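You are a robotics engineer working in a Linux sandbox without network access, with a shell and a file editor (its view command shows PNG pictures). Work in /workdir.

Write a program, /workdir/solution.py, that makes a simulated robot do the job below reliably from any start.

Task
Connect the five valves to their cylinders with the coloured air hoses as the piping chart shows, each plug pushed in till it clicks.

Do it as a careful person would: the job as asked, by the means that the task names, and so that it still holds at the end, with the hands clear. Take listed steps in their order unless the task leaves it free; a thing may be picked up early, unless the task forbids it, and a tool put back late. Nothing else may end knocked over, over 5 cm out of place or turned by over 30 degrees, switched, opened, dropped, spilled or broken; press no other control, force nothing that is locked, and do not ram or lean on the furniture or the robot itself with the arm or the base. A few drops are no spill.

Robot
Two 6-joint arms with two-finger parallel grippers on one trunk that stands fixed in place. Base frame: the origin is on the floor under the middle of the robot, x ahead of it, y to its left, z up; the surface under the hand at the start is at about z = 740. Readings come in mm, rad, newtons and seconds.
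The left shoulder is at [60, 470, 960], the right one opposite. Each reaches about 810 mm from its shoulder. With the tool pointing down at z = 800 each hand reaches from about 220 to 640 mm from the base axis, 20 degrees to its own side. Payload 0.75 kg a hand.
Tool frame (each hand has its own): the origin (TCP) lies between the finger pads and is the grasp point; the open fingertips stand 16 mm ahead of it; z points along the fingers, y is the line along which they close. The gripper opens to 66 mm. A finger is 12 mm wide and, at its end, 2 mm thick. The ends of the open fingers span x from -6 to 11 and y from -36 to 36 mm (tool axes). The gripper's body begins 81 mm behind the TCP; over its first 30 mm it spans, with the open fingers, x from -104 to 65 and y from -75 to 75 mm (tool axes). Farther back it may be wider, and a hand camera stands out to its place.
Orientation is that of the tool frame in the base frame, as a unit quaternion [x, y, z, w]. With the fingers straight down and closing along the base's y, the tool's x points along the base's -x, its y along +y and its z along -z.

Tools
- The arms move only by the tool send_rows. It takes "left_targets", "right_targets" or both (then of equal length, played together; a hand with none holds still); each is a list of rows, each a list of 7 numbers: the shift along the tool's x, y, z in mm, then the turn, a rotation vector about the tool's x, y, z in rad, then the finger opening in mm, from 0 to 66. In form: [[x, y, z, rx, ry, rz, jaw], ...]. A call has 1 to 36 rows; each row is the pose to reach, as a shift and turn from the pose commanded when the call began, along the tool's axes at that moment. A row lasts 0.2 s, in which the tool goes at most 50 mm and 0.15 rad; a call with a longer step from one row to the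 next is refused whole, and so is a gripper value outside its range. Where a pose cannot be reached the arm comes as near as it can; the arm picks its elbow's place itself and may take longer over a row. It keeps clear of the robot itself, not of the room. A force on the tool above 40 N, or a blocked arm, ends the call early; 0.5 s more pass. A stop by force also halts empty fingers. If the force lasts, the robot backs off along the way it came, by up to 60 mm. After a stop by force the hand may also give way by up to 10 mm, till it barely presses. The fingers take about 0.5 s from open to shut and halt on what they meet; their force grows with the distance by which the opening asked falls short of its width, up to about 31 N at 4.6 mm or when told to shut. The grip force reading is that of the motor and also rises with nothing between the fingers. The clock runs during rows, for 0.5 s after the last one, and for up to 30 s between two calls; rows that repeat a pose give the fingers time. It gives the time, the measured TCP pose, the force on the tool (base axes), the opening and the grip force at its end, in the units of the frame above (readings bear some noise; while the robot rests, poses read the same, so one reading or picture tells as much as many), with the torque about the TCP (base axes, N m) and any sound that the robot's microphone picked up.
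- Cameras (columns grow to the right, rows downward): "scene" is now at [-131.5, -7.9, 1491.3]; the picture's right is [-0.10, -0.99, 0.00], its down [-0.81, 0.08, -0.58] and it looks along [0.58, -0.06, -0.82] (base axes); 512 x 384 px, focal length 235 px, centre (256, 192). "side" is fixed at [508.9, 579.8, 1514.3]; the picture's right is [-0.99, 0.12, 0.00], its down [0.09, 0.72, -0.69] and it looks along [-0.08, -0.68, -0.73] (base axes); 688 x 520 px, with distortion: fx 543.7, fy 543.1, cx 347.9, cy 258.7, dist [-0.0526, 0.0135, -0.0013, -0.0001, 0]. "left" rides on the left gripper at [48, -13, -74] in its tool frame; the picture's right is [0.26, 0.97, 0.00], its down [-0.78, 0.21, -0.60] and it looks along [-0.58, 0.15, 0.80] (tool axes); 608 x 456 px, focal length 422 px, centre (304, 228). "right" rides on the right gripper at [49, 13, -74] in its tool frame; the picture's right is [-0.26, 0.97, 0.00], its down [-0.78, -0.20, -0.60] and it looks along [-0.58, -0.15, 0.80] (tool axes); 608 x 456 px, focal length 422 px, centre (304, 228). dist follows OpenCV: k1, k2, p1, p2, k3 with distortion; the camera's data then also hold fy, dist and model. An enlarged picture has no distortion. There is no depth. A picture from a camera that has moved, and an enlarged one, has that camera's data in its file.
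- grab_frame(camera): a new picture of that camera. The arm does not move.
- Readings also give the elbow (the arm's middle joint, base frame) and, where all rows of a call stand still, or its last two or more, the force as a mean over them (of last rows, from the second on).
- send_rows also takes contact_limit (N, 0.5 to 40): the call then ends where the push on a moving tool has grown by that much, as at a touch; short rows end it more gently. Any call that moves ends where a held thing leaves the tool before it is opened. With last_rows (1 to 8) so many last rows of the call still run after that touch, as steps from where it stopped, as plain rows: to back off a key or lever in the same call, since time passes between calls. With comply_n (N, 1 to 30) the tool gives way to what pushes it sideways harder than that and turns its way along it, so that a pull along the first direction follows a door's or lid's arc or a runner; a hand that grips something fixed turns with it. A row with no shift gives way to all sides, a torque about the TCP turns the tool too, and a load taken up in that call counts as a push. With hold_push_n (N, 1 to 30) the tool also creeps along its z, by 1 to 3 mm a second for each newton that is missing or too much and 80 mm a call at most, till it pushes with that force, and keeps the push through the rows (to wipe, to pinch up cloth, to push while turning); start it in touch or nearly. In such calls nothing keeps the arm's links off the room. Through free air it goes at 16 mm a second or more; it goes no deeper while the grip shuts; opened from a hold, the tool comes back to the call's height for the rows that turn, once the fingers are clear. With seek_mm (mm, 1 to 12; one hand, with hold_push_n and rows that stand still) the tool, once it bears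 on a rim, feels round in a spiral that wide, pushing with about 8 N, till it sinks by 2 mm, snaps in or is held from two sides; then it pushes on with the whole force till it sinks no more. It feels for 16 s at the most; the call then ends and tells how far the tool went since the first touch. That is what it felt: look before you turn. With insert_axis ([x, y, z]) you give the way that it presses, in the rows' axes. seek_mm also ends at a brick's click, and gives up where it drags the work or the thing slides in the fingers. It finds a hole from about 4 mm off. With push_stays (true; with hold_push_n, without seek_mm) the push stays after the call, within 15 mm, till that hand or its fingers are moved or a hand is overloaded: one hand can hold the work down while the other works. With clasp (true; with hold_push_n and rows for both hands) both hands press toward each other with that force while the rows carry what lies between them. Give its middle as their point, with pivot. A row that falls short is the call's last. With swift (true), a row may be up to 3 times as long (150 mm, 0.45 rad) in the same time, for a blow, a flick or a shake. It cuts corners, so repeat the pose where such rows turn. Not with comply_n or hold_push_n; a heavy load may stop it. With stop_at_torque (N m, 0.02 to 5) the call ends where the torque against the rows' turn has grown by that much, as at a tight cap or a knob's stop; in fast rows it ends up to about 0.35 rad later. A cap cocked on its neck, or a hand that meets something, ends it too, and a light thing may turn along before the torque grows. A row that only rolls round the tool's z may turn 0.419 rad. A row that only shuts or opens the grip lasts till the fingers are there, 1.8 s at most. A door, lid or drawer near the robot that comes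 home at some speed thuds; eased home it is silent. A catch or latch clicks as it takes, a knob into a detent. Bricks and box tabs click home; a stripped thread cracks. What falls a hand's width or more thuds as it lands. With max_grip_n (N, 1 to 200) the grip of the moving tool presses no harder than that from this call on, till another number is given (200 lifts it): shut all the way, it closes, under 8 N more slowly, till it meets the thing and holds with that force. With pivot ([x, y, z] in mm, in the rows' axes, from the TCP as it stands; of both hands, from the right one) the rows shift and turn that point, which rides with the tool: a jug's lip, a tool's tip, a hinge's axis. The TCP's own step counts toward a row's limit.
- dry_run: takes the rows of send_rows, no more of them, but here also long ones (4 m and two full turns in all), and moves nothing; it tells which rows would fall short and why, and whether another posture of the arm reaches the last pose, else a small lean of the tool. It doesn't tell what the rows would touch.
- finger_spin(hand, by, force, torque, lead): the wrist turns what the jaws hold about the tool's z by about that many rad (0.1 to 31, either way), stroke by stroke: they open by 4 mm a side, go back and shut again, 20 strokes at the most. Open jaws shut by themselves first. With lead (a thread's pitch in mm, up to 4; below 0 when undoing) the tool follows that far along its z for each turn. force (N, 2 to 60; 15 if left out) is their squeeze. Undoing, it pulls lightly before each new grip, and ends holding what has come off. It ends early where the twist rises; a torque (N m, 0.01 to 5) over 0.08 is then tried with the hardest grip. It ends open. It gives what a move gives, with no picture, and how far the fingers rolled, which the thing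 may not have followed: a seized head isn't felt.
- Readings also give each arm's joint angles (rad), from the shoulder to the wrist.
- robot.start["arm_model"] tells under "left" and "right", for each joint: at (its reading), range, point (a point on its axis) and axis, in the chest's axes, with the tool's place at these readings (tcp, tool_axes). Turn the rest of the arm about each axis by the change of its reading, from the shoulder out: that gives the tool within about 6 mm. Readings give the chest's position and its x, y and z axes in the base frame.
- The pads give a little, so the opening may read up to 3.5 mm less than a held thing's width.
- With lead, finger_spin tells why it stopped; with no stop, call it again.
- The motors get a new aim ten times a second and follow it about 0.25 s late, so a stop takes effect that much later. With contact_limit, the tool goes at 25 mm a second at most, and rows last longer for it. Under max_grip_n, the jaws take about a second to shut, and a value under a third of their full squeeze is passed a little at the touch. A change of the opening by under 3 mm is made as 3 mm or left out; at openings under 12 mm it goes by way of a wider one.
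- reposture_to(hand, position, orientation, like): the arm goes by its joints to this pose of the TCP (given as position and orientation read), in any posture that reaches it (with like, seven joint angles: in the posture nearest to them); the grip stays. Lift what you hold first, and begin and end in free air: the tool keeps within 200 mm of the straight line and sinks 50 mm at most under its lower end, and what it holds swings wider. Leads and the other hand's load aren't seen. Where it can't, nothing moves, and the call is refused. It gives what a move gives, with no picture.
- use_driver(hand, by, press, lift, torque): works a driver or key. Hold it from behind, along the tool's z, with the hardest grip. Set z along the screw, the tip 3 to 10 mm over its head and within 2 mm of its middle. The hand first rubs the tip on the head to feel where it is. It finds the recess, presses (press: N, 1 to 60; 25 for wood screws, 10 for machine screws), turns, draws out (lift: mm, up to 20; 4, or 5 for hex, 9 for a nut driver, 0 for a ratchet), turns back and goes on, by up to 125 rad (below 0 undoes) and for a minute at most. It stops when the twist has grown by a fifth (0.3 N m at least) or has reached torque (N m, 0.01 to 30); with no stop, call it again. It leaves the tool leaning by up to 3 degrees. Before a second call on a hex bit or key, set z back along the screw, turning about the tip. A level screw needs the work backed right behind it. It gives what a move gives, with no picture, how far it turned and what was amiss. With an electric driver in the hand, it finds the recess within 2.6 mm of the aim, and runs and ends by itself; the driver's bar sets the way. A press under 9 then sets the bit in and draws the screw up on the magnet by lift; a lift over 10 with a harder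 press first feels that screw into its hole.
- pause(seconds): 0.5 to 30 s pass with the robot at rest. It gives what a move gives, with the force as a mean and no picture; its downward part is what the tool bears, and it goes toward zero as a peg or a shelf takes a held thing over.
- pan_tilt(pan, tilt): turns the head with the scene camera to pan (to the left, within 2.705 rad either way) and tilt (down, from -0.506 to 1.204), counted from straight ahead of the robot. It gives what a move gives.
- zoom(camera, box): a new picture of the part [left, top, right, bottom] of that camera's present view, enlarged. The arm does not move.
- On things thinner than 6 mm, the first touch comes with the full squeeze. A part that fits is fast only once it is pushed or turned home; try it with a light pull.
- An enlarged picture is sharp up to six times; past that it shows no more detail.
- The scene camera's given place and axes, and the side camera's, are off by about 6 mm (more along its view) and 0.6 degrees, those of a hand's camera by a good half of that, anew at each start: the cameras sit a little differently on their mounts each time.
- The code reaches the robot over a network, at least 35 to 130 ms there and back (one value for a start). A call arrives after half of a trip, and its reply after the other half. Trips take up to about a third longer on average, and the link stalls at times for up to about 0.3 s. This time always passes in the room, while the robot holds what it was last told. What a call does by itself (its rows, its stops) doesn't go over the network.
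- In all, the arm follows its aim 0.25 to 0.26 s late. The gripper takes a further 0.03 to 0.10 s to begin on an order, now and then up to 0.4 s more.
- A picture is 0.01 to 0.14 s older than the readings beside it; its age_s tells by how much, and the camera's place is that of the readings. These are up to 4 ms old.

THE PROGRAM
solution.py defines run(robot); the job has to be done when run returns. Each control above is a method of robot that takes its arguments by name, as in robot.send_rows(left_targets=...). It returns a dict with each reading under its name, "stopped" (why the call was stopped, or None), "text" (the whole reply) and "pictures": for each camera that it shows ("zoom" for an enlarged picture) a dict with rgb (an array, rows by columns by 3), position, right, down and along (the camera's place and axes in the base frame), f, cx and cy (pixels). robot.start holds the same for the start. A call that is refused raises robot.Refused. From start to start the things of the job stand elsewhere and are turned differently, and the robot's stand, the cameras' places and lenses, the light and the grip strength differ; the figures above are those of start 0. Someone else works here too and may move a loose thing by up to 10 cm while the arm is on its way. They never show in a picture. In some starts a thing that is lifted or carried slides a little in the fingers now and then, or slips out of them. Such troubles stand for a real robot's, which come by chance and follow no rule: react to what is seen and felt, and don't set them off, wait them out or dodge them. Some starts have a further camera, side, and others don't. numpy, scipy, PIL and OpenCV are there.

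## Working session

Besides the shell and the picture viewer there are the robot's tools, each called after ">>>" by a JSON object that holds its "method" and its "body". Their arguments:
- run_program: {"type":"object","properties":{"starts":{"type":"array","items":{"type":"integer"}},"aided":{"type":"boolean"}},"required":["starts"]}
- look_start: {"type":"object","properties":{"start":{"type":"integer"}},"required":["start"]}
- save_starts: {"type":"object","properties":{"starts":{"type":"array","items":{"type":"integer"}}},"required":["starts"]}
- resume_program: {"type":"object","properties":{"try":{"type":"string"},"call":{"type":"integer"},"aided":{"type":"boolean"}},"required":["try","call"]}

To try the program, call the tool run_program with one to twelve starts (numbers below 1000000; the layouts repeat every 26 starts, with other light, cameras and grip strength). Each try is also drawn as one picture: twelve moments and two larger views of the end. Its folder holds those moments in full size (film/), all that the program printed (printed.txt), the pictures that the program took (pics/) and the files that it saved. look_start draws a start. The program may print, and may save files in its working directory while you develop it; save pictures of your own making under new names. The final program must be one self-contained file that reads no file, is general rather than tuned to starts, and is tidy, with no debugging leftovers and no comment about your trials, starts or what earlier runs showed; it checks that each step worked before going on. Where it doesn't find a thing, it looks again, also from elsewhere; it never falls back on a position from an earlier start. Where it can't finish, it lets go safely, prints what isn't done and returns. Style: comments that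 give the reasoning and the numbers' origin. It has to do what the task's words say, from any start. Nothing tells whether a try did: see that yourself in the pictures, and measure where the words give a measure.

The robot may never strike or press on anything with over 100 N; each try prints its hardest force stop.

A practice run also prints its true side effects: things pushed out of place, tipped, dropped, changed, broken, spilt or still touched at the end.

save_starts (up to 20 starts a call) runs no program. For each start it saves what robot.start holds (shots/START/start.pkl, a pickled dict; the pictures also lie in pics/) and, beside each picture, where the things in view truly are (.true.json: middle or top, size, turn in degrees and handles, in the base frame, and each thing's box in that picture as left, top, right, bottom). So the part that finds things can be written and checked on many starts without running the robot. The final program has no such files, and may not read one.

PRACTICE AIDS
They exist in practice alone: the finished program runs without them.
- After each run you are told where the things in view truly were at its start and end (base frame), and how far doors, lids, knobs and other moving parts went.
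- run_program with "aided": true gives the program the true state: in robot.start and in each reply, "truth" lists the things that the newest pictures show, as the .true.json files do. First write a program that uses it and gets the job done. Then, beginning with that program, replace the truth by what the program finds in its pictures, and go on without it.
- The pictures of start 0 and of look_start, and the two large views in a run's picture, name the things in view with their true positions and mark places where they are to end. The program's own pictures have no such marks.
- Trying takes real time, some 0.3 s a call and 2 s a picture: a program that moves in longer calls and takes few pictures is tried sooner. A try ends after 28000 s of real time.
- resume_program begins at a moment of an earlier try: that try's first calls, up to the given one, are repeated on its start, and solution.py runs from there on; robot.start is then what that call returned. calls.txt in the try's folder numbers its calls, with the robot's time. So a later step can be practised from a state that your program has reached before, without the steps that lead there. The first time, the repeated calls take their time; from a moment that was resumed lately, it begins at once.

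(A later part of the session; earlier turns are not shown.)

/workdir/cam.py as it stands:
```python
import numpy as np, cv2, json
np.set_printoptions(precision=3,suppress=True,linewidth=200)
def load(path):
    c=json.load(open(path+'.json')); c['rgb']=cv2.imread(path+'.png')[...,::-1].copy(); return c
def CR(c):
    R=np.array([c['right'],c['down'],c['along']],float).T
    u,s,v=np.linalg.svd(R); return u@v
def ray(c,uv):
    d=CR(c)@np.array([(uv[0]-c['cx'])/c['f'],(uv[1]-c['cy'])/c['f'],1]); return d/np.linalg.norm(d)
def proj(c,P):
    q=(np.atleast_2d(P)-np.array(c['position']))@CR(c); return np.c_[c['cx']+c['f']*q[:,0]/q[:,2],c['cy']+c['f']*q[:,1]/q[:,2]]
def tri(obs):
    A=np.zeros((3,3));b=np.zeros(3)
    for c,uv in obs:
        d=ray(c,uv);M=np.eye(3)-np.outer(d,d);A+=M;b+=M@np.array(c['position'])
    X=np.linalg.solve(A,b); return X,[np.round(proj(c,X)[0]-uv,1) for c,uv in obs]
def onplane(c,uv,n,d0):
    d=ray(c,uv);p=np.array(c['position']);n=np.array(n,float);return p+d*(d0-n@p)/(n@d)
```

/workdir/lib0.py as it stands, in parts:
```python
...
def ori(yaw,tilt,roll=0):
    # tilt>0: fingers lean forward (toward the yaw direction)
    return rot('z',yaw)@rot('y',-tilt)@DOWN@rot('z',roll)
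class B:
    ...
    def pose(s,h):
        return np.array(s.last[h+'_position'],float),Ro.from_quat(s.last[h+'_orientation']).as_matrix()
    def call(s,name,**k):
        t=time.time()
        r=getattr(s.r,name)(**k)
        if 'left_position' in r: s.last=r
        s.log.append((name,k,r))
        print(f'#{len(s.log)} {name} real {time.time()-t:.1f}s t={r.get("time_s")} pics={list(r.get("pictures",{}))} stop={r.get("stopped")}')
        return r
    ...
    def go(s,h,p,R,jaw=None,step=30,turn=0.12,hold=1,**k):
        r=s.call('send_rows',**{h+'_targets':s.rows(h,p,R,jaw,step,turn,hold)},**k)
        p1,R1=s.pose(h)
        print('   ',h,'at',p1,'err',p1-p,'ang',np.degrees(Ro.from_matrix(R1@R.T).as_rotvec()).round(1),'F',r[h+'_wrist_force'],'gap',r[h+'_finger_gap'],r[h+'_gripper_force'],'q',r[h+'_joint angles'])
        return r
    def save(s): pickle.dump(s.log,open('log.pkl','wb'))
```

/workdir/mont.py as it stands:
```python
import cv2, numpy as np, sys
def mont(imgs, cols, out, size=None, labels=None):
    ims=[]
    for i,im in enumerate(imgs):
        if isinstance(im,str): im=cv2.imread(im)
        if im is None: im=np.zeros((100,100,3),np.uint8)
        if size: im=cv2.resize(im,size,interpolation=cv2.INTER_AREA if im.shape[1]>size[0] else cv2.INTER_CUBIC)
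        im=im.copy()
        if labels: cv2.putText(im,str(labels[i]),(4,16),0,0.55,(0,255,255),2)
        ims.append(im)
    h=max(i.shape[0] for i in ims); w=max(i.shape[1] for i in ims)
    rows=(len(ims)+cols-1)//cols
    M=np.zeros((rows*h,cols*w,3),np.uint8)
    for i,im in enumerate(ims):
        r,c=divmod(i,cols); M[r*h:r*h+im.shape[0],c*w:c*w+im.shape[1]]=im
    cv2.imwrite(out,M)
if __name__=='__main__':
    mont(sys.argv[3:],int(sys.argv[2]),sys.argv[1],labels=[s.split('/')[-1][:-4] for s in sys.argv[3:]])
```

View /workdir/v/a.png

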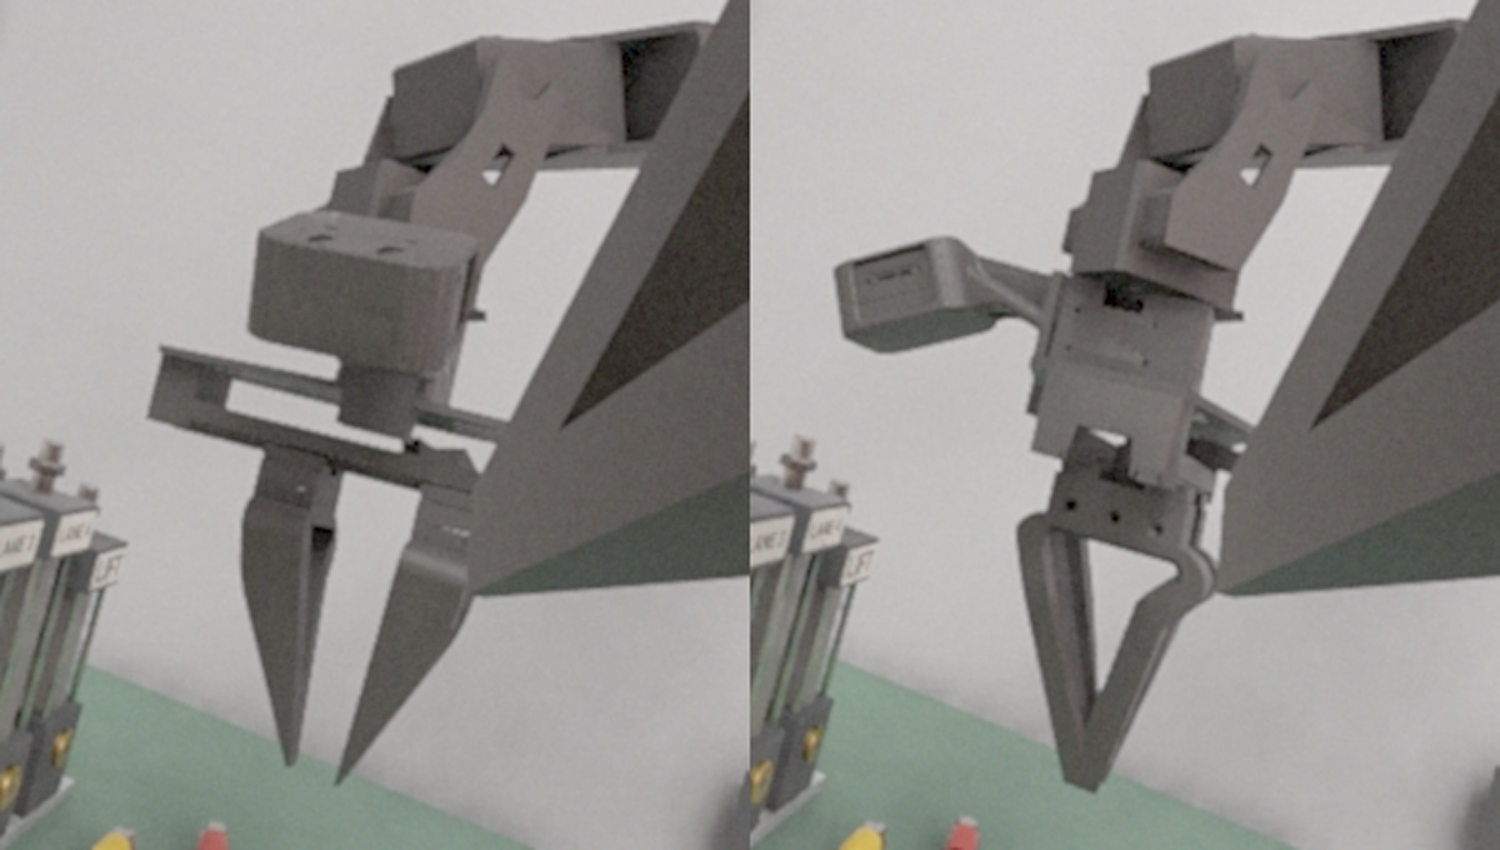

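```bash
cd /workdir; cat > kin.py <<'E'
import numpy as np
from scipy.spatial.transform import Rotation as Ro
def unit(v):
    v=np.asarray(v,float); return v/np.linalg.norm(v)
def axrot(a,t):
    x,y,z=a; c,s=np.cos(t),np.sin(t); C=1-c
    return np.array([[c+x*x*C,x*y*C-z*s,x*z*C+y*s],[x*y*C+z*s,c+y*y*C,y*z*C-x*s],[x*z*C-y*s,y*z*C+x*s,c+z*z*C]])
def ortho(M):
    u,_,v=np.linalg.svd(M); return u@v
def wrap(a): return (a+np.pi)%(2*np.pi)-np.pi
def turn_between(a,u,v):
    return np.arctan2(a@np.cross(u,v),u@v-(a@u)*(a@v))
class Arm:
    J=[0,1,3,4,5,6]
    def __init__(s,start,h):
        m=start['arm_model'][h]; C=np.array(start['chest axes'],float).T; o=np.array(start['chest position'],float)
        s.at=np.array(m['at'])[s.J]; s.lim=np.array(m['range'])[s.J]
        s.pt=np.array(m['point'])[s.J]@C.T+o; s.ax=np.array([unit(C@a) for a in np.array(m['axis'])[s.J]])
        s.p0=C@m['tcp']+o; s.R0=ortho(C@np.array(m['tool_axes']).T)
        s.w=s.R0.T@(s.pt[4]-s.p0)
    def chain(s,q):
        R=np.eye(3); t=np.zeros(3); out=[]
        for a,c,d in zip(s.ax,s.pt,q-s.at):
            out.append((R@c+t,R@a))
            r=axrot(a,d); t=t+R@(c-r@c); R=R@r
        return R@s.p0+t,R@s.R0,out
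    def fk(s,q): return s.chain(q)[:2]
    def ik(s,p,R,flip=False):
        S,E,W0=s.pt[1],s.pt[2],s.pt[4]; W=p+R@s.w; a=s.ax
        d1=turn_between(a[0],W0-S,W-S)
        l1,l2,d=np.linalg.norm(E-S),np.linalg.norm(W0-E),np.linalg.norm(W-S)
        c=(d*d-l1*l1-l2*l2)/(2*l1*l2)
        if abs(c)>1: return None
        b0=turn_between(a[2],E-S,W0-E); d3=np.sign(b0)*np.arccos(c)-b0
        R1=axrot(a[0],d1); R3=axrot(a[2],d3)
        d2=turn_between(a[1],E+R3@(W0-E)-S,R1.T@(W-S))
        M=(R1@axrot(a[1],d2)@R3).T@R@s.R0.T
        g=M@a[5]
        b0=turn_between(a[4],a[3],a[5]); ang=np.arccos(np.clip(a[3]@g,-1,1))
        best=None
        for d5 in (ang-b0,-ang-b0):
            d5=wrap(s.at[4]+d5)-s.at[4]
            if (s.at[4]+d5>0)!=flip: best=d5
        if best is None: return None
        R5=axrot(a[4],best); d4=turn_between(a[3],R5@a[5],g)
        N=(axrot(a[3],d4)@R5).T@M
        d6=turn_between(a[5],a[4],N@a[4])
        return wrap(s.at+[d1,d2,d3,d4,best,d6])
    def margin(s,q):
        if q is None: return -9
        return min((q-s.lim[:,0]).min(),(s.lim[:,1]-q).min())
E
python3 -c "
from kin import *
from lib0 import ori,rot
import pickle
s=pickle.load(open('shots/0/start.pkl','rb'))
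log=pickle.load(open('runs/004_start0/log.pkl','rb'))
A={h:Arm(s,h) for h in('left','right')}
print(A['left'].w,A['right'].w)
for n,k,r in log[:40:4]:
  if 'left_position' in r:
    for h in A:
        q=np.array(r[h+'_joint angles'])[Arm.J];p,R=A[h].fk(q);R1=Ro.from_quat(r[h+'_orientation']).as_matrix()
        print(h,p-r[h+'_position'],np.degrees(Ro.from_matrix(R@R1.T).magnitude()).round(2),A[h].ik(np.array(r[h+'_position']),R1)-q)
for x in (470,520,550):
 for y in (205,135,55,15,-25,-65,-105,-180,-250,-320):
  print(x,y,[ (h,np.round(A[h].ik(np.array([x,y,778.]),ori(0,38)),2)) for h in A if A[h].margin(A[h].ik(np.array([x,y,778.]),ori(0,38)))>0])
"
```

```text
[  -0.097   -0.04  -199.723] [  -0.045    0.022 -199.72 ]
left [0.074 0.311 0.705] 0.12 [ 0.001  0.001  0.    -0.001 -0.    -0.   ]
right [-0.07   0.265 -0.171] 0.02 [-0.    -0.001  0.001 -0.    -0.    -0.001]
left [-0.055  0.378 -0.947] 0.09 [ 0.    -0.    -0.003 -0.     0.002 -0.002]
right [ 0.236  0.143 -0.002] 0.1 [ 0.    -0.     0.    -0.001  0.001  0.001]
left [ 0.285 -0.244  0.14 ] 0.12 [ 0.    -0.     0.001 -0.001  0.    -0.001]
right [-0.041  0.053  0.059] 0.09 [-0.     0.001 -0.001 -0.     0.001  0.001]
left [ 0.391  0.313 -0.019] 0.11 [ 0.001  0.001 -0.002 -0.001  0.001 -0.001]
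right [ 0.199 -0.431  0.159] 0.09 [ 0.002  0.001  0.    -0.     0.     0.001]
left [-0.239  0.126 -0.853] 0.08 [-0.     0.006 -0.015  0.001  0.009 -0.005]
right [ 0.299 -0.431  0.159] 0.09 [ 0.002  0.     0.    -0.     0.001  0.001]
left [-0.097  0.086 -0.05 ] 0.03 [-0.     0.    -0.     0.002  0.    -0.002]
right [-0.085 -0.494  0.079] 0.12 [ 0.     0.001 -0.001  0.002  0.    -0.001]
470 205 [('left', array([ 0.75,  0.58,  1.93, -1.34,  0.44,  1.94]))]
470 135 [('left', array([ 0.86,  0.69,  1.7 , -1.08,  0.56,  1.76]))]
470 55 [('left', array([ 0.97,  0.85,  1.36, -0.87,  0.72,  1.58]))]
470 15 [('left', array([ 1.01,  0.95,  1.15, -0.79,  0.82,  1.49])), ('right', array([ 1.04,  1.05,  0.94, -0.73,  0.92,  1.42]))]
470 -25 [('left', array([ 1.05,  1.09,  0.86, -0.71,  0.96,  1.4 ])), ('right', array([ 1.  ,  0.92,  1.21, -0.81,  0.8 ,  1.52]))]
470 -65 [('right', array([ 0.95,  0.82,  1.41, -0.9 ,  0.7 ,  1.6 ]))]
470 -105 [('right', array([ 0.9 ,  0.74,  1.59, -1.  ,  0.61,  1.69]))]
470 -180 [('right', array([ 0.79,  0.62,  1.86, -1.24,  0.48,  1.87]))]
470 -250 [('right', array([ 0.65,  0.53,  2.06, -1.56,  0.38,  2.1 ]))]
470 -320 [('right', array([ 0.48,  0.46,  2.21, -1.98,  0.32,  2.39]))]
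520 205 [('left', array([ 0.67,  0.66,  1.76, -1.18,  0.42,  1.7 ]))]
520 135 [('left', array([ 0.78,  0.77,  1.53, -0.97,  0.56,  1.55]))]
520 55 [('left', array([ 0.89,  0.94,  1.17, -0.78,  0.74,  1.4 ]))]
520 15 [('left', array([ 0.93,  1.06,  0.92, -0.71,  0.87,  1.32])), ('right', array([ 0.96,  1.2 ,  0.64, -0.65,  0.99,  1.24]))]
520 -25 [('right', array([ 0.92,  1.03,  0.99, -0.73,  0.83,  1.34]))]
520 -65 [('right', array([ 0.88,  0.91,  1.22, -0.81,  0.71,  1.42]))]
520 -105 [('right', array([ 0.82,  0.82,  1.41, -0.89,  0.62,  1.5 ]))]
520 -180 [('right', array([ 0.71,  0.69,  1.69, -1.1 ,  0.47,  1.64]))]
520 -250 [('right', array([ 0.58,  0.6 ,  1.88, -1.36,  0.35,  1.82]))]
520 -320 [('right', array([ 0.42,  0.54,  2.03, -1.73,  0.26,  2.07]))]
550 205 [('left', array([ 0.63,  0.71,  1.65, -1.06,  0.43,  1.53]))]
550 135 [('left', array([ 0.74,  0.82,  1.41, -0.88,  0.57,  1.42]))]
550 55 [('left', array([ 0.85,  1.01,  1.02, -0.72,  0.77,  1.29]))]
550 15 [('left', array([ 0.89,  1.16,  0.72, -0.65,  0.92,  1.2 ]))]
550 -25 [('right', array([ 0.88,  1.11,  0.81, -0.67,  0.88,  1.23]))]
550 -65 [('right', array([ 0.83,  0.98,  1.08, -0.74,  0.74,  1.31]))]
550 -105 [('right', array([ 0.78,  0.88,  1.29, -0.82,  0.64,  1.37]))]
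550 -180 [('right', array([ 0.67,  0.75,  1.57, -0.99,  0.47,  1.49]))]
550 -250 [('right', array([ 0.54,  0.66,  1.77, -1.2 ,  0.35,  1.62]))]
550 -320 [('right', array([ 0.39,  0.59,  1.91, -1.5 ,  0.24,  1.81]))]
```

```bash
cd /workdir; cat > pd0.py <<'E'
from cam import *
def yel(rgb):
    f=cv2.GaussianBlur(rgb.astype(np.float32),(0,0),0.6)+8
    return np.log((f[...,0]+f[...,1])/2/f[...,2])
def ports(c):
    Y=yel(c['rgb']); out=[]
    m=(Y>0.5).astype(np.uint8)
    cs,h=cv2.findContours(m,cv2.RETR_CCOMP,cv2.CHAIN_APPROX_NONE)
    for i,k in enumerate(cs):
        par=h[0][i][3]
        if par<0 or len(k)<8: continue
        a,A=cv2.contourArea(k),cv2.contourArea(cs[par])
        if not(0.06<a/A<0.5): continue
        e=cv2.fitEllipse(k);E=cv2.fitEllipse(cs[par])
        if min(E[1])/max(E[1])<0.45: continue
        out.append((np.array(e[0])+0.5,max(e[1]),max(E[1]),np.array(E[0])+.5))
    return out
if __name__=='__main__':
  import glob
  for f in sorted(glob.glob('runs/004_start0/pics/*t.png')):
    c=load(f[:-4]); ps=ports(c)
    print(f[-13:],' '.join(f"({X[1]:.0f},{X[2]:.0f} d{p[1]*np.dot(X-c['position'],c['along'])/c['f']:.1f} D{p[2]*np.dot(X-c['position'],c['along'])/c['f']:.1f})" for p in ps for X in [onplane(c,p[0],[1,0,0],543)]))
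E
python3 pd0.py; python3 -c "
import cv2,numpy as np
a=cv2.imread('runs/003_start0/pics/007_right.png')[200:360,220:440]
b=cv2.imread('runs/004_start0/pics/017_left.png')[0:160,160:380]
cv2.imwrite('v/a.png',cv2.resize(np.hstack([a,b]),None,fx=4,fy=4,interpolation=cv2.INTER_CUBIC))"
```

```text
/000_left.png 
000_right.png 
/004_left.png 
/006_left.png 
/010_left.png (190,794 d10.4 D18.7) (121,788 d10.1 D20.0) (36,780 d11.4 D21.3)
/013_left.png (42,796 d10.0 D18.2) (0,793 d10.1 D18.3) (-42,790 d10.3 D19.2) (-130,784 d11.3 D21.4)
/015_left.png (34,798 d10.6 D17.3) (-8,796 d10.6 D17.4) (-51,794 d10.9 D17.9) (-95,791 d10.9 D18.7)
/017_left.png (189,787 d10.1 D19.5) (116,781 d10.4 D20.8)
/020_left.png (120,791 d10.1 D19.5) (38,785 d10.3 D19.4)
/022_left.png (3,791 d10.0 D18.7) (-41,789 d9.9 D18.8) (-85,786 d10.3 D19.9)
/024_left.png (4,792 d10.0 D18.9) (-39,790 d10.0 D18.8) (-83,787 d10.2 D19.6)
/026_left.png (5,792 d10.1 D19.0) (-38,790 d10.0 D18.8) (-82,787 d10.3 D19.5)
/029_left.png (190,778 d12.1 D23.1) (20,764 d11.5 D20.1) (114,772 d11.2 D21.5) (-31,759 d11.8 D20.3) (-85,755 d12.1 D20.4)
/031_left.png (190,778 d11.9 D23.2) (20,764 d11.5 D20.1) (114,772 d11.2 D21.6) (-31,759 d11.8 D20.4) (-84,755 d11.9 D20.3)
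034_right.png (-313,802 d9.6 D17.8) (-253,794 d9.4 D18.5) (-106,776 d11.1 D22.0)
037_right.png (-182,807 d9.3 D17.7) (-107,799 d9.5 D17.3) (-66,795 d9.8 D18.0) (17,786 d10.6 D20.4)
039_right.png (-96,808 d9.8 D17.0) (-56,805 d10.0 D17.1) (-15,802 d10.4 D17.2) (26,798 d10.4 D17.8)
041_right.png (-305,795 d9.1 D18.2) (-245,788 d9.2 D18.4)
044_right.png (-179,792 d9.1 D18.5)
046_right.png (-100,795 d9.2 D17.7) (-60,792 d9.3 D17.9) (-19,788 d9.7 D18.6)
048_right.png (-21,797 d9.3 D18.2) (20,794 d9.3 D17.8) (60,791 d9.4 D18.2)
050_right.png (14,788 d9.3 D18.1) (55,784 d9.4 D18.0)
053_right.png (-230,790 d10.4 D20.6) (-164,785 d10.1 D19.4) (-76,779 d10.6 D18.6) (-27,775 d10.8 D18.7)
```

View /workdir/v/a.png

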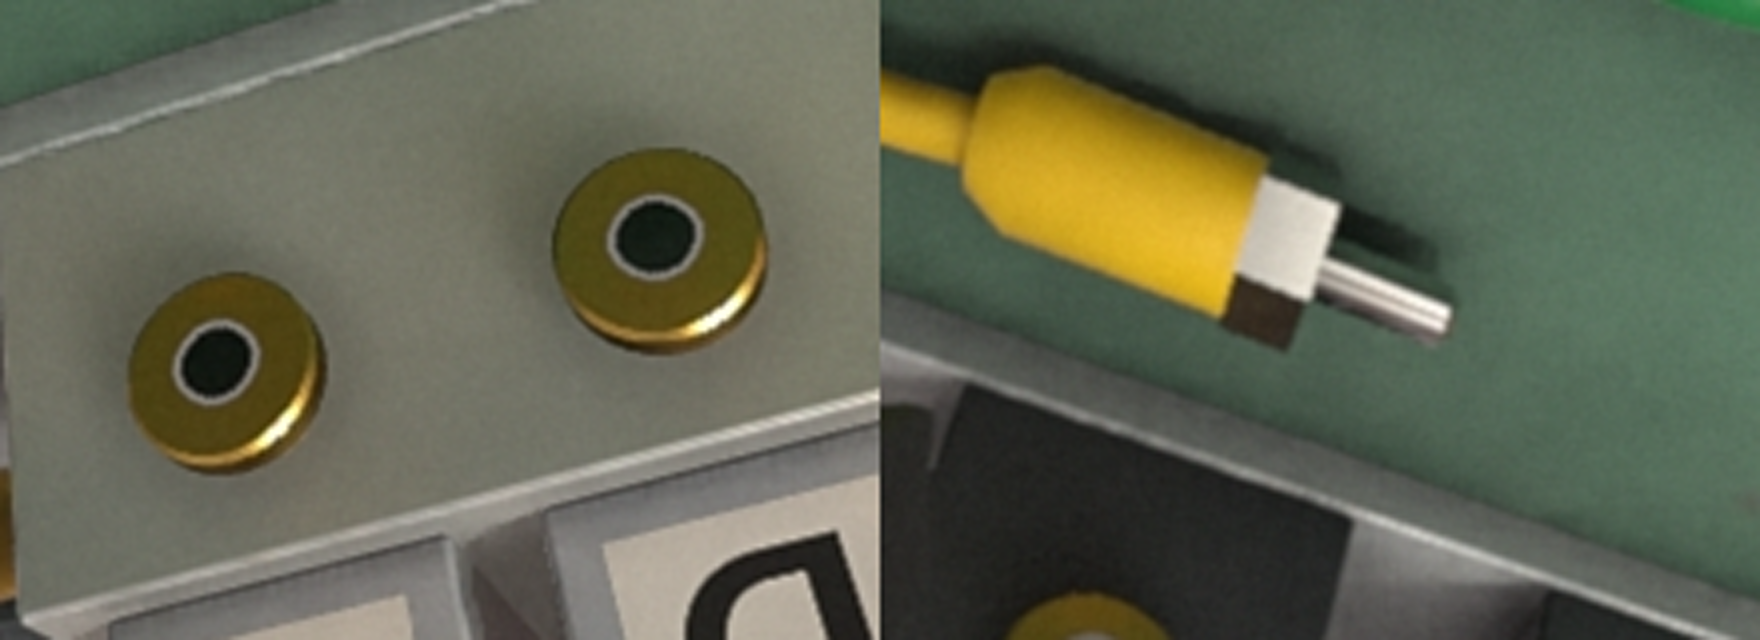

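```bash
cd /workdir; cat > ba0.py <<'E'
from pd0 import *
from kin import *
import pickle
from scipy.optimize import least_squares
s=pickle.load(open('shots/0/start.pkl','rb'))
log=pickle.load(open('runs/004_start0/log.pkl','rb'))
A={h:Arm(s,h) for h in('left','right')}
Y0=np.array([205,135,55,15,-25,-65,-105,-180,-250,-320.])
truth={}
for t in json.load(open('shots/0/pics/000_scene.true.json'))['things']:
    if 'plug' in t['name']: truth.setdefault(t['name'].split()[0],[]).append(np.array(t['centre']))
sleeve={}
for k,(a,b) in truth.items():
    u=unit(a-b); sleeve[k]=[a-9*u,b+9*u]
def blobs(c):
    hsv=cv2.cvtColor(cv2.GaussianBlur(c['rgb'],(0,0),.7),cv2.COLOR_RGB2HSV).astype(int);H,S,V=hsv[...,0],hsv[...,1],hsv[...,2]
    M={'red':((H<8)|(H>172))&(S>130)&(V>50),'yellow':(H>17)&(H<30)&(S>140)&(V>110),'blue':(H>105)&(H<122)&(S>130)&(V>50),'green':(H>58)&(H<78)&(S>135)&(V>50)}
    out=[]
    for k,m in M.items():
        for P in sleeve[k]:
            uv=proj(c,P)[0]; d=(P-c['position'])@c['along']
            if d<30 or not(-60<uv[0]<660 and -60<uv[1]<520): continue
            r=c['f']/d*5.5; K=cv2.getStructuringElement(cv2.MORPH_ELLIPSE,(2*int(r)+1,)*2)
            n,l,st,ce=cv2.connectedComponentsWithStats(cv2.morphologyEx(m.astype(np.uint8),cv2.MORPH_OPEN,K))
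            for i in range(1,n):
                x,y,w,h,a=st[i]
                if x>2 and y>2 and x+w<606 and y+h<454 and np.linalg.norm(ce[i]-uv)<90 and .6<a/(c['f']/d)**2/390<1.5: out.append((P,ce[i]+.5))
    return out
views=[];last=s
items=[('left',s['pictures']['left'],s),('right',s['pictures']['right'],s)]
for n,k,r in log:
    if n=='send_rows': last=r
    if n=='grab_frame' and k['camera']!='scene': items.append((k['camera'],r['pictures'][k['camera']],last))
for h,c,r in items:
    ps=ports(c); obs=[]
    X=np.array([onplane(c,p[0],[1,0,0],543)[1] for p in ps])
    for p,x in zip(ps,X):
        sh=15 if h=='left' else -3
        if abs(r[h+'_joint angles'][4])>2.9: sh=28 if h=='left' else -20
        obs.append((int(np.argmin(abs(Y0-x-sh))),p[0]))
    bl=blobs(c)
    if len(obs)+len(bl): views.append(dict(h=h,c=c,r=r,q=np.array(r[h+'_joint angles'])[Arm.J],ports=obs,bl=bl))
pickle.dump(views,open('views0.pkl','wb'))
def model(x):
    ys=np.r_[x[4:8],0,x[8:13]]; ys=Y0+ys
    return np.c_[x[0]+x[3]*(Y0+25)/100,ys+x[1],np.full(10,x[2])]
def campose(v,e):
    p=np.array(v['r'][v['h']+'_position']);R=Ro.from_quat(v['r'][v['h']+'_orientation']).as_matrix()
    dR=Ro.from_rotvec(e[3:]/100).as_matrix()
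    c=v['c']; return p+e[:3]+dR@(np.array(c['position'])-p), dR@CR(c)
def pr(pos,R,c,P):
    q=(P-pos)@R; return np.array([c['cx']+c['f']*q[0]/q[2],c['cy']+c['f']*q[1]/q[2]])
def res(x):
    P=model(x);o=[]
    for i,v in enumerate(views):
        e=x[13+6*i:19+6*i];pos,R=campose(v,e)
        o+=[pr(pos,R,v['c'],P[j])-uv for j,uv in v['ports']]+[(pr(pos,R,v['c'],Q)-uv)/3 for Q,uv in v['bl']]+[e[:3]/30,e[3:]/30]
    return np.concatenate(o)
x0=np.r_[543,0,773,0,np.zeros(9+6*len(views))]
r=least_squares(res,x0,loss='soft_l1');x=r.x
print(model(x).T,np.sqrt(np.mean(r.fun**2)))
for i,v in enumerate(views):
    e=x[13+6*i:19+6*i];R=Ro.from_quat(v['r'][v['h']+'_orientation']).as_matrix()
    print(v['h'][0],len(v['ports']),len(v['bl']),v['q'].round(1),e[:3].round(1),np.degrees(e[3:]/100).round(1),'tool',(R.T@e[:3]).round(1),np.degrees(R.T@e[3:]/100).round(1))
E
python3 ba0.py
```

```text
[[ 524.03   525.413  526.993  527.783  528.573  529.363  530.153  531.634  533.017  534.4  ]
 [ 201.89   140.276   53.986   13.803  -25.979  -65.984 -106.802 -187.096 -254.125 -319.787]
 [ 786.754  786.754  786.754  786.754  786.754  786.754  786.754  786.754  786.754  786.754]] 1.2056350434988643
l 0 3 [1.1 0.3 1.1 0.  1.8 1. ] [0.6 1.5 1. ] [-1.3  3.9  1.1] tool [-0.6  1.6 -0.9] [ 1.3  3.9 -1. ]
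r 0 2 [ 0.9  0.1  1.3 -0.   1.8  0.9] [-4.8 -0.   8.6] [ 4.8  3.7 -0.3] tool [ 4.9 -0.1 -8.6] [-4.8  3.7  0.3]
l 3 2 [ 0.9  0.3  1.8 -0.6  0.8  1.3] [  0.6  47.9 -33.2] [-10.   -5.   -7.2] tool [16.1 47.9 29. ] [12.2 -5.   1.2]
l 4 1 [ 1.1  0.7  1.1 -0.5  1.1  1.3] [ -9.1  11.6 -23.5] [-2.7 -4.   3.1] tool [19.7 11.6 15.8] [ 0.8 -4.  -4. ]
l 4 2 [ 1.2  0.6  1.4 -0.7  0.9  1.4] [ 7.7 11.3 -6.2] [-1.8  3.2  4.1] tool [-1.1 12.3  8.6] [-0.4  2.9 -4.6]
l 2 1 [ 0.9  0.5  1.8 -0.9  0.6  1.6] [11.3 21.8 -3.2] [-4.3  4.8  2. ] tool [-7.6 21.9  8.8] [ 2.3  4.8 -4.3]
l 2 1 [ 1.   0.7  1.4 -0.7  0.8  1.5] [ 18.8  -9.5 -22.5] [ 3.1 -9.2 23.7] tool [-2.5 -9.2 29.3] [-16.2  -9.3 -17.6]
l 3 0 [ 1.1  1.1  0.6 -0.6  1.1  1.3] [ 2.6 13.6 -5.1] [-2.5  1.7  3.3] tool [ 0.7 13.6  5.7] [ 0.2  1.7 -4.1]
l 3 0 [ 1.1  1.2  0.4 -0.6  1.2  1.2] [ 3.4 13.2 -5.7] [-2.3  1.8  3.2] tool [ 0.5 13.2  6.7] [ 0.1  1.8 -3.9]
l 3 0 [ 1.1  1.2  0.4 -0.6  1.2  1.2] [ 3.  12.9 -5.4] [-2.4  1.7  3.1] tool [ 0.5 12.9  6.2] [ 0.1  1.7 -3.9]
l 5 1 [ 0.8  0.3  2.2 -3.   0.1  3. ] [ 28.8  32.  -15.6] [-8.2 -4.5 -8.8] tool [11.8 42.9 10.6] [ 8.2 -8.9  4.3]
l 5 1 [ 0.8  0.3  2.2 -3.   0.1  3. ] [ 29.   32.1 -15.2] [-8.2 -4.2 -8.9] tool [11.5 43.1 10.4] [ 8.3 -8.8  4.2]
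r 3 2 [ 0.7  0.1  2.1 -0.6  0.6  1.2] [-12.1  -2.    9.2] [ 4.3  3.7 -3.1] tool [  5.9  -2.1 -14. ] [-2.2  3.8  4.8]
r 4 2 [ 1.   0.4  1.6 -0.6  0.9  1.3] [-14.4   6.6  -6.8] [ 2.5  1.  -4.4] tool [15.8  6.7 -1.4] [0.1 1.1 5. ]
r 4 2 [ 1.2  0.4  1.7 -0.7  0.8  1.5] [-3.9  2.9 -1.5] [ 2.1  4.6 -4.6] tool [ 3.6  3.5 -0.7] [0.2 4.2 5.3]
r 2 1 [ 0.7  0.4  2.1 -1.1  0.4  1.7] [-19.4  -9.    0.3] [ 4.7 -1.1 -1.9] tool [ 15.6  -8.9 -11.7] [-2.7 -1.2  4.2]
r 1 0 [ 0.9  0.5  1.8 -0.9  0.6  1.6] [-2.7 -5.  -3.8] [-0.2  2.3 -2.9] tool [ 4.3 -5.   1.6] [1.8 2.3 2.3]
r 3 0 [ 1.   0.8  1.4 -0.7  0.8  1.4] [-7.1 -0.6 -2.2] [ 2.7  2.4 -5. ] tool [ 7.1 -0.5 -2.3] [0.6 2.4 5.6]
r 3 1 [ 1.1  1.1  0.6 -0.6  1.1  1.3] [-9.9 -8.6 -0.4] [ 4.3  3.7 -0.1] tool [ 8.3 -8.6 -5.4] [-3.5  3.7  2.5]
r 2 1 [ 1.1  1.2  0.4 -0.6  1.2  1.2] [-10.6  -5.5   4.2] [6.  1.4 0.1] tool [ 6.3 -5.5 -9.6] [-5.   1.4  3.3]
r 4 0 [ 0.7  0.3  2.3 -3.   0.1  3. ] [-15.1  -4.9   4.3] [ 1.   1.2 -7.9] tool [  8.1   5.3 -13.4] [4.3 0.4 6.8]
```

```bash
cd /workdir; cat > fr0.py <<'E'
from kin import *
import pickle,sys
np.set_printoptions(precision=1,suppress=True,linewidth=200)
s=pickle.load(open('shots/0/start.pkl','rb'))
log=pickle.load(open(sys.argv[1]+'/log.pkl','rb'))
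for h in('left','right'):
    A=Arm(s,h);p=np.array(s[h+'_position']);R=Ro.from_quat(s[h+'_orientation']).as_matrix();qc0=A.ik(p,R)
    for n,k,r in log:
        if h+'_targets' in k and n=='send_rows':
            row=np.array(k[h+'_targets'][-1]);p=p+R@row[:3];R=R@Ro.from_rotvec(row[3:6]).as_matrix()
            qc=A.ik(p,R)
            if A.margin(qc)<0: break
            pm=np.array(r[h+'_position']);Rm=Ro.from_quat(r[h+'_orientation']).as_matrix();qm=A.ik(pm,Rm)
            _,_,ch=A.chain(qm);F=np.array(r[h+'_wrist_force']);T=np.array(r[h+'_ft_torque'])
            tau=np.array([a@(T+np.cross((pm-c)/1000,F)) for c,a in ch])
            print(h[0],'dq',np.sign(qc-qc0).astype(int),'lag mrad',(qc-qm)*1000,'tau',tau.round(2).tolist(),'dp',p-pm);qc0=qc
E
python3 fr0.py runs/004_start0
```

```text
l dq [-1 -1  1  1 -1 -1] lag mrad [ 1.3  5.7 -1.7 -2.8 -5.6  0.1] tau [0.63, -0.93, -0.1, 0.01, 0.36, -0.06] dp [ 1.1 -0.3 -2.4]
l dq [ 1  1 -1 -1  1  1] lag mrad [ 2.1  8.6 -8.9 -6.   8.1  3.9] tau [-1.14, 0.26, 2.2, 0.09, 1.19, -0.04] dp [ 1.1 -0.9 -0.9]
l dq [ 1  1 -1  1  1 -1] lag mrad [ 0.3  3.8 -1.1 -3.9  0.9  2.1] tau [-0.62, 0.46, 2.75, 0.32, 2.06, 0.0] dp [ 0.4  0.2 -1.5]
l dq [ 1 -1  1 -1 -1  1] lag mrad [  1.1 -26.7  17.2  -8.2 -10.5   5.4] tau [0.56, 0.69, -2.46, -0.29, -1.85, 0.05] dp [-0.6  0.7  9.6]
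l dq [-1 -1  1 -1 -1  1] lag mrad [ -2.7  -2.2   6.3 -13.9  -4.7   6.8] tau [0.15, 0.18, -1.0, -0.04, -0.39, 0.11] dp [0.8 1.7 0.1]
l dq [ 1  1 -1  1  1 -1] lag mrad [  0.3  10.4 -19.1  -0.9  13.1  -3.7] tau [-1.04, 0.28, 2.69, 0.31, 1.62, -0.02] dp [ 2.4 -1.4  0.1]
l dq [ 1  1 -1  1  1 -1] lag mrad [  1.7   8.2 -17.   -6.8   8.4  -1.4] tau [-1.77, 1.19, 3.04, 0.05, 3.08, -0.01] dp [ 0.9 -0.9  1. ]
r dq [-1  1  1  1 -1 -1] lag mrad [-4.9  0.6 -3.4  2.8 -5.7 -1.8] tau [0.18, 0.56, 3.02, 0.0, 2.27, -0.02] dp [2.8 0.2 0.7]
r dq [-1 -1  1  1 -1 -1] lag mrad [-1.8 -1.9  2.5 -0.6 -3.7 -4.7] tau [0.21, 0.28, 1.13, 0.04, 0.76, 0.02] dp [ 0.8 -0.6  0.2]
r dq [-1 -1  1  1  1  1] lag mrad [  2.5 -12.6   2.8  -9.4   7.6  11.6] tau [0.2, -0.12, -2.34, 0.04, -1.74, -0.02] dp [-2.3 -1.9  2.4]
r dq [ 1  1  1 -1 -1  1] lag mrad [  2.    2.4  -4.3 -14.    2.   10.3] tau [-0.5, -0.2, 1.77, 0.25, 1.21, 0.07] dp [1.8 0.6 1.1]
r dq [ 1  1 -1  1  1  1] lag mrad [ 5.   1.9 -4.7 -1.   2.4  7. ] tau [-1.01, 0.39, 2.64, 0.19, 1.49, -0.04] dp [-1.1  2.3  0.5]
r dq [ 1 -1  1 -1 -1  1] lag mrad [  0.6 -15.4   3.2   0.   -6.1   1.6] tau [1.09, 0.75, -2.6, -0.26, -1.8, 0.04] dp [-0.4  1.3  6.6]
r dq [-1 -1  1 -1 -1  1] lag mrad [ -3.7   8.2   9.5 -22.6  -0.   21.2] tau [0.45, -1.57, -1.62, -0.14, -0.16, 0.06] dp [-1.5 -4.3 -5.4]
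r dq [ 1  1 -1  1  1 -1] lag mrad [  1.7  11.8 -12.8   0.1   4.5  -5.7] tau [-0.98, -0.09, 2.14, 0.21, 1.08, -0.05] dp [ 1.5  2.1 -2.1]
r dq [ 1  1 -1  1  1 -1] lag mrad [ 0.6  6.1 -3.2 -2.4 -1.1  3.8] tau [-1.03, -0.24, 2.04, 0.16, 1.41, -0.04] dp [ 0.1  0.5 -2.2]
r dq [ 1  1 -1  1  1 -1] lag mrad [  1.1 -10.4  22.2  -2.5 -10.9  13.2] tau [-2.02, 1.01, 3.08, 0.02, 3.24, -0.02] dp [-1.3 -0.7 -0.4]
```

```bash
cd /workdir; cat > mk.sh <<'E'
#!/bin/bash
cat kin.py lib0.py "$@" > solution.py
E
cat > e1.py <<'E'
def run(robot):
    b=B(robot)
    b.go('right',[300,-400,1000],ori(0,0),jaw=0)
    for p,y,t in [([330,200,880],0,30),([330,100,850],0,38),([330,0,850],-5,38),([380,0,950],-10,15),([420,100,980],0,5),([400,170,830],5,38),([400,60,830],10,38),([430,0,830],-15,35),([450,130,900],10,25)]:
        b.go('left',p,ori(y,t),jaw=0,hold=2)
        b.call('grab_frame',camera='left')
    b.go('left',[490,55,800],ori(0,38),hold=2)
    b.call('grab_frame',camera='left')
    R=b.pose('left')[1]
    for d in [(0,1,0)]*4+[(0,-1,0)]*5+[(0,0,1)]*4+[(0,0,-1)]*5+[(2,0,0)]*3+[(-2,0,0)]*4:
        t=(R.T@np.array(d,float)).tolist()
        p0=b.pose('left')[0]
        b.call('send_rows',left_targets=[t+[0,0,0,0]]); print('   ',d,b.pose('left')[0]-p0,b.last['left_wrist_force'])
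        b.call('grab_frame',camera='left')
    b.go('left',[400,150,900],ori(0,10))
    b.go('left',[300,400,1000],ori(0,0))
    for p,y,t in [([330,-250,880],0,25),([330,-150,850],0,38),([330,-50,850],5,38),([380,-100,950],10,15),([420,-200,980],0,5),([420,-280,830],-5,35),([400,-180,830],-10,38),([430,-60,830],15,35),([450,-220,900],-10,25),([490,-320,800],0,38),([490,-180,800],0,38),([490,-65,800],0,38)]:
        b.go('right',p,ori(y,t),hold=2)
        b.call('grab_frame',camera='right')
    b.go('right',[400,-200,900],ori(0,10))
    b.go('right',[300,-400,1000],ori(0,0))
    b.call('zoom',camera='scene',box=[160,110,350,250])
    b.call('zoom',camera='side',box=[150,110,480,480])
    b.save()
E
./mk.sh e1.py
```

```text
(no output)
```

>>> {"method": "run_program", "body": {"starts": [0]}}

```text
start 0: the program ran to its end; ended at 79 s after 101 calls; force stops 0; side effects: none; picture: runs/005_start0/film.png
truly, at the start (base frame, mm): red air hose middle [429.0, -146.0, 745.0]; red hose plug middle [398.0, 78.0, 748.0], turned -173.0 degrees; red hose plug middle [460.0, -370.0, 748.0], turned -173.0 degrees; blue air hose middle [310.0, 13.0, 745.0]; blue hose plug middle [325.0, 239.0, 748.0], turned -5.0 degrees; blue hose plug middle [298.0, -213.0, 748.0], turned 176.0 degrees; yellow air hose middle [503.0, -91.0, 745.0]; yellow hose plug middle [508.0, 136.0, 748.0], turned 179.0 degrees; yellow hose plug middle [498.0, -317.0, 748.0], turned 178.0 degrees; black air hose middle [366.0, -151.0, 745.0]; black hose plug middle [327.0, 72.0, 748.0], turned -173.0 degrees; black hose plug middle [408.0, -373.0, 748.0], turned -171.0 degrees; green air hose middle [472.0, -29.0, 745.0]; green hose plug middle [460.0, 197.0, 748.0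], turned -178.0 degrees; green hose plug middle [482.0, -255.0, 748.0], turned -178.0 degrees
truly, at the end (base frame, mm): red air hose middle [429.0, -146.0, 745.0]; red hose plug middle [398.0, 78.0, 748.0], turned -173.0 degrees; red hose plug middle [460.0, -370.0, 748.0], turned -173.0 degrees; blue air hose middle [310.0, 13.0, 745.0]; blue hose plug middle [325.0, 239.0, 748.0], turned -5.0 degrees; blue hose plug middle [298.0, -213.0, 748.0], turned 176.0 degrees; yellow air hose middle [503.0, -91.0, 745.0]; yellow hose plug middle [508.0, 136.0, 748.0], turned 179.0 degrees; yellow hose plug middle [498.0, -317.0, 748.0], turned 178.0 degrees; black air hose middle [366.0, -151.0, 745.0]; black hose plug middle [327.0, 72.0, 748.0], turned -173.0 degrees; black hose plug middle [408.0, -373.0, 748.0], turned -171.0 degrees; green air hose middle [472.0, -29.0, 745.0]; green hose plug middle [460.0, 197.0, 748.0], turned -178.0 degrees; green hose plug middle [482.0, -255.0, 748.0], turned -178.0 degrees; red tape gun middle [459.0, 427.0, 769.0], turned 5.0 degrees
ap 0.0 24.1 q [0.663, 0.286, 0.0, 1.463, -0.042, 1.325, 0.674]
#83 grab_frame real 0.5s t=None pics=['right'] stop=None
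#84 send_rows real 1.4s t=61.9 pics=[] stop=None
    right at [ 426.7 -277.2  845.2] err [ 6.7  2.8 15.2] ang [ 1.  -1.6 -0.4] F [0.9, 1.8, 3.2] gap 0.0 24.3 q [0.679, 0.237, 0.0, 2.215, -1.162, 0.454, 1.794]
#85 grab_frame real 0.7s t=None pics=['right'] stop=None
#86 send_rows real 1.0s t=63.7 pics=[] stop=None
    right at [ 395.6 -182.6  826. ] err [-4.4 -2.6 -4. ] ang [-0.3  0.6  0.7] F [-3.1, -6.2, 2.4] gap 0.0 23.5 q [0.96, 0.422, 0.0, 1.995, -1.03, 0.698, 1.93]
#87 grab_frame real 0.6s t=None pics=['right'] stop=None
#88 send_rows real 0.9s t=65.8 pics=[] stop=None
    right at [429.8 -60.8 830.9] err [-0.2 -0.8  0.9] ang [-0.5 -0.  -0.3] F [-5.5, -6.5, 1.9] gap 0.0 24.2 q [0.974, 0.606, 0.0, 1.602, -0.754, 0.592, 1.281]
#89 grab_frame real 0.5s t=None pics=['right'] stop=None
#90 send_rows real 1.4s t=68.0 pics=[] stop=None
    right at [ 451.6 -218.4  890. ] err [  1.6   1.6 -10. ] ang [0.1 0.7 0.4] F [6.7, 6.6, -2.8] gap 0.0 25.1 q [0.707, 0.321, 0.0, 1.789, -0.457, 0.805, 1.157]
#91 grab_frame real 0.7s t=None pics=['right'] stop=None
#92 send_rows real 1.0s t=70.1 pics=[] stop=None
    right at [ 492.1 -315.1  810.3] err [ 2.1  4.9 10.3] ang [ 0.9 -1.3 -0.1] F [-0.2, 1.2, 2.9] gap 0.0 23.5 q [0.463, 0.401, 0.0, 2.138, -1.682, 0.278, 2.065]
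#93 grab_frame real 0.6s t=None pics=['right'] stop=None
#94 send_rows real 0.9s t=72.2 pics=[] stop=None
    right at [ 487.1 -185.   796.9] err [-2.9 -5.  -3.1] ang [-0.4  0.8 -0.3] F [-5.1, -5.2, 3.6] gap 0.0 23.9 q [0.752, 0.588, 0.0, 1.808, -1.086, 0.492, 1.674]
#95 grab_frame real 0.5s t=None pics=['right'] stop=None
#96 send_rows real 0.8s t=74.3 pics=[] stop=None
    right at [490.5 -63.  797.6] err [ 0.5  2.  -2.4] ang [-0.  -0.   0.1] F [-6.3, -8.4, 3.3] gap 0.0 24.3 q [0.925, 0.82, 0.0, 1.337, -0.827, 0.73, 1.484]
#97 grab_frame real 0.6s t=None pics=['right'] stop=None
#98 send_rows real 0.9s t=76.6 pics=[] stop=None
    right at [ 401.2 -199.8  896. ] err [ 1.2  0.2 -4. ] ang [-0.3  0.   0.4] F [7.0, 7.6, -2.2] gap 0.0 24.1 q [0.724, 0.29, 0.0, 1.759, -0.143, 0.969, 0.789]
#99 send_rows real 1.1s t=79.1 pics=[] stop=None
    right at [ 297.2 -400.2 1006.1] err [-2.8 -0.2  6.1] ang [ 0.6 -0.5 -0.2] F [6.1, 2.8, 0.0] gap 0.0 24.3 q [0.281, -0.36, 0.0, 2.119, 0.007, 1.372, 0.281]
#100 zoom real 0.5s t=None pics=['zoom'] stop=None
#101 zoom real 0.7s t=None pics=['zoom'] stop=None
```

```bash
cd /workdir; P=runs/005_start0/pics; grep '^    (' runs/005_start0/printed.txt; python3 -c "
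from mont import *
import glob
f=sorted(glob.glob('$P/*.png'))[4:]
f=f[:10]+f[-14:-2]
mont([cv2.imread(x)[::-1,::-1] for x in f],6,'v/b.png',size=(338,253),labels=[x[-13:] for x in f])"
```

```text
    (0, 1, 0) [ 0.2 -0.3  0.1] [-3.3, 3.6, 2.4]
    (0, 1, 0) [ 0.2 -0.4  0.1] [-0.5, -0.5, 0.8]
    (0, 1, 0) [0.7 0.2 0.1] [-0.3, 0.6, 1.6]
    (0, 1, 0) [ 0.   0.8 -0.9] [2.9, -4.9, -0.3]
    (0, -1, 0) [ 0.   0.1 -0.2] [2.4, -4.0, 0.2]
    (0, -1, 0) [0.  0.1 0. ] [-0.8, 1.8, -0.1]
    (0, -1, 0) [ 0.2 -0.2  0.2] [-5.3, 7.4, 0.7]
    (0, -1, 0) [ 0.5 -0.6  1.2] [-5.8, 7.9, 1.1]
    (0, -1, 0) [ 0.9 -1.3  1.6] [-5.7, 8.7, 1.5]
    (0, 0, 1) [ 0.  -0.2  0.3] [-6.2, 8.8, 2.5]
    (0, 0, 1) [-0.1  0.2  0.1] [-5.1, 7.2, 1.1]
    (0, 0, 1) [-0.1  0.1 -0.1] [-3.2, 5.4, 0.1]
    (0, 0, 1) [ 0.  -0.1  0.1] [-2.9, 4.9, 0.8]
    (0, 0, -1) [ 0.  -0.1  0.1] [-2.9, 3.6, 1.3]
    (0, 0, -1) [0. 0. 0.] [0.0, 0.9, -0.3]
    (0, 0, -1) [0.1 0.  0. ] [-0.9, 1.0, 1.8]
    (0, 0, -1) [ 0.1 -0.1  0. ] [-0.8, 1.3, 1.4]
    (0, 0, -1) [ 0.1 -0.2  0. ] [-0.9, 1.7, 3.2]
    (2, 0, 0) [-0.1  0.2 -1. ] [-5.0, 6.4, 3.1]
    (2, 0, 0) [ 1.9 -1.3  0.2] [-6.4, 8.3, 2.6]
    (2, 0, 0) [ 2.1 -0.4 -0.4] [-6.7, 8.1, 2.5]
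    (-2, 0, 0) [ 0.2 -0.2  0.2] [-2.1, 2.2, 1.1]
    (-2, 0, 0) [-1.   1.2 -1.9] [3.5, -4.6, -1.5]
    (-2, 0, 0) [-2.6 -0.8 -1.2] [3.5, -4.2, -0.6]
    (-2, 0, 0) [-2.1  1.4 -2.6] [3.7, -6.4, -1.2]
```

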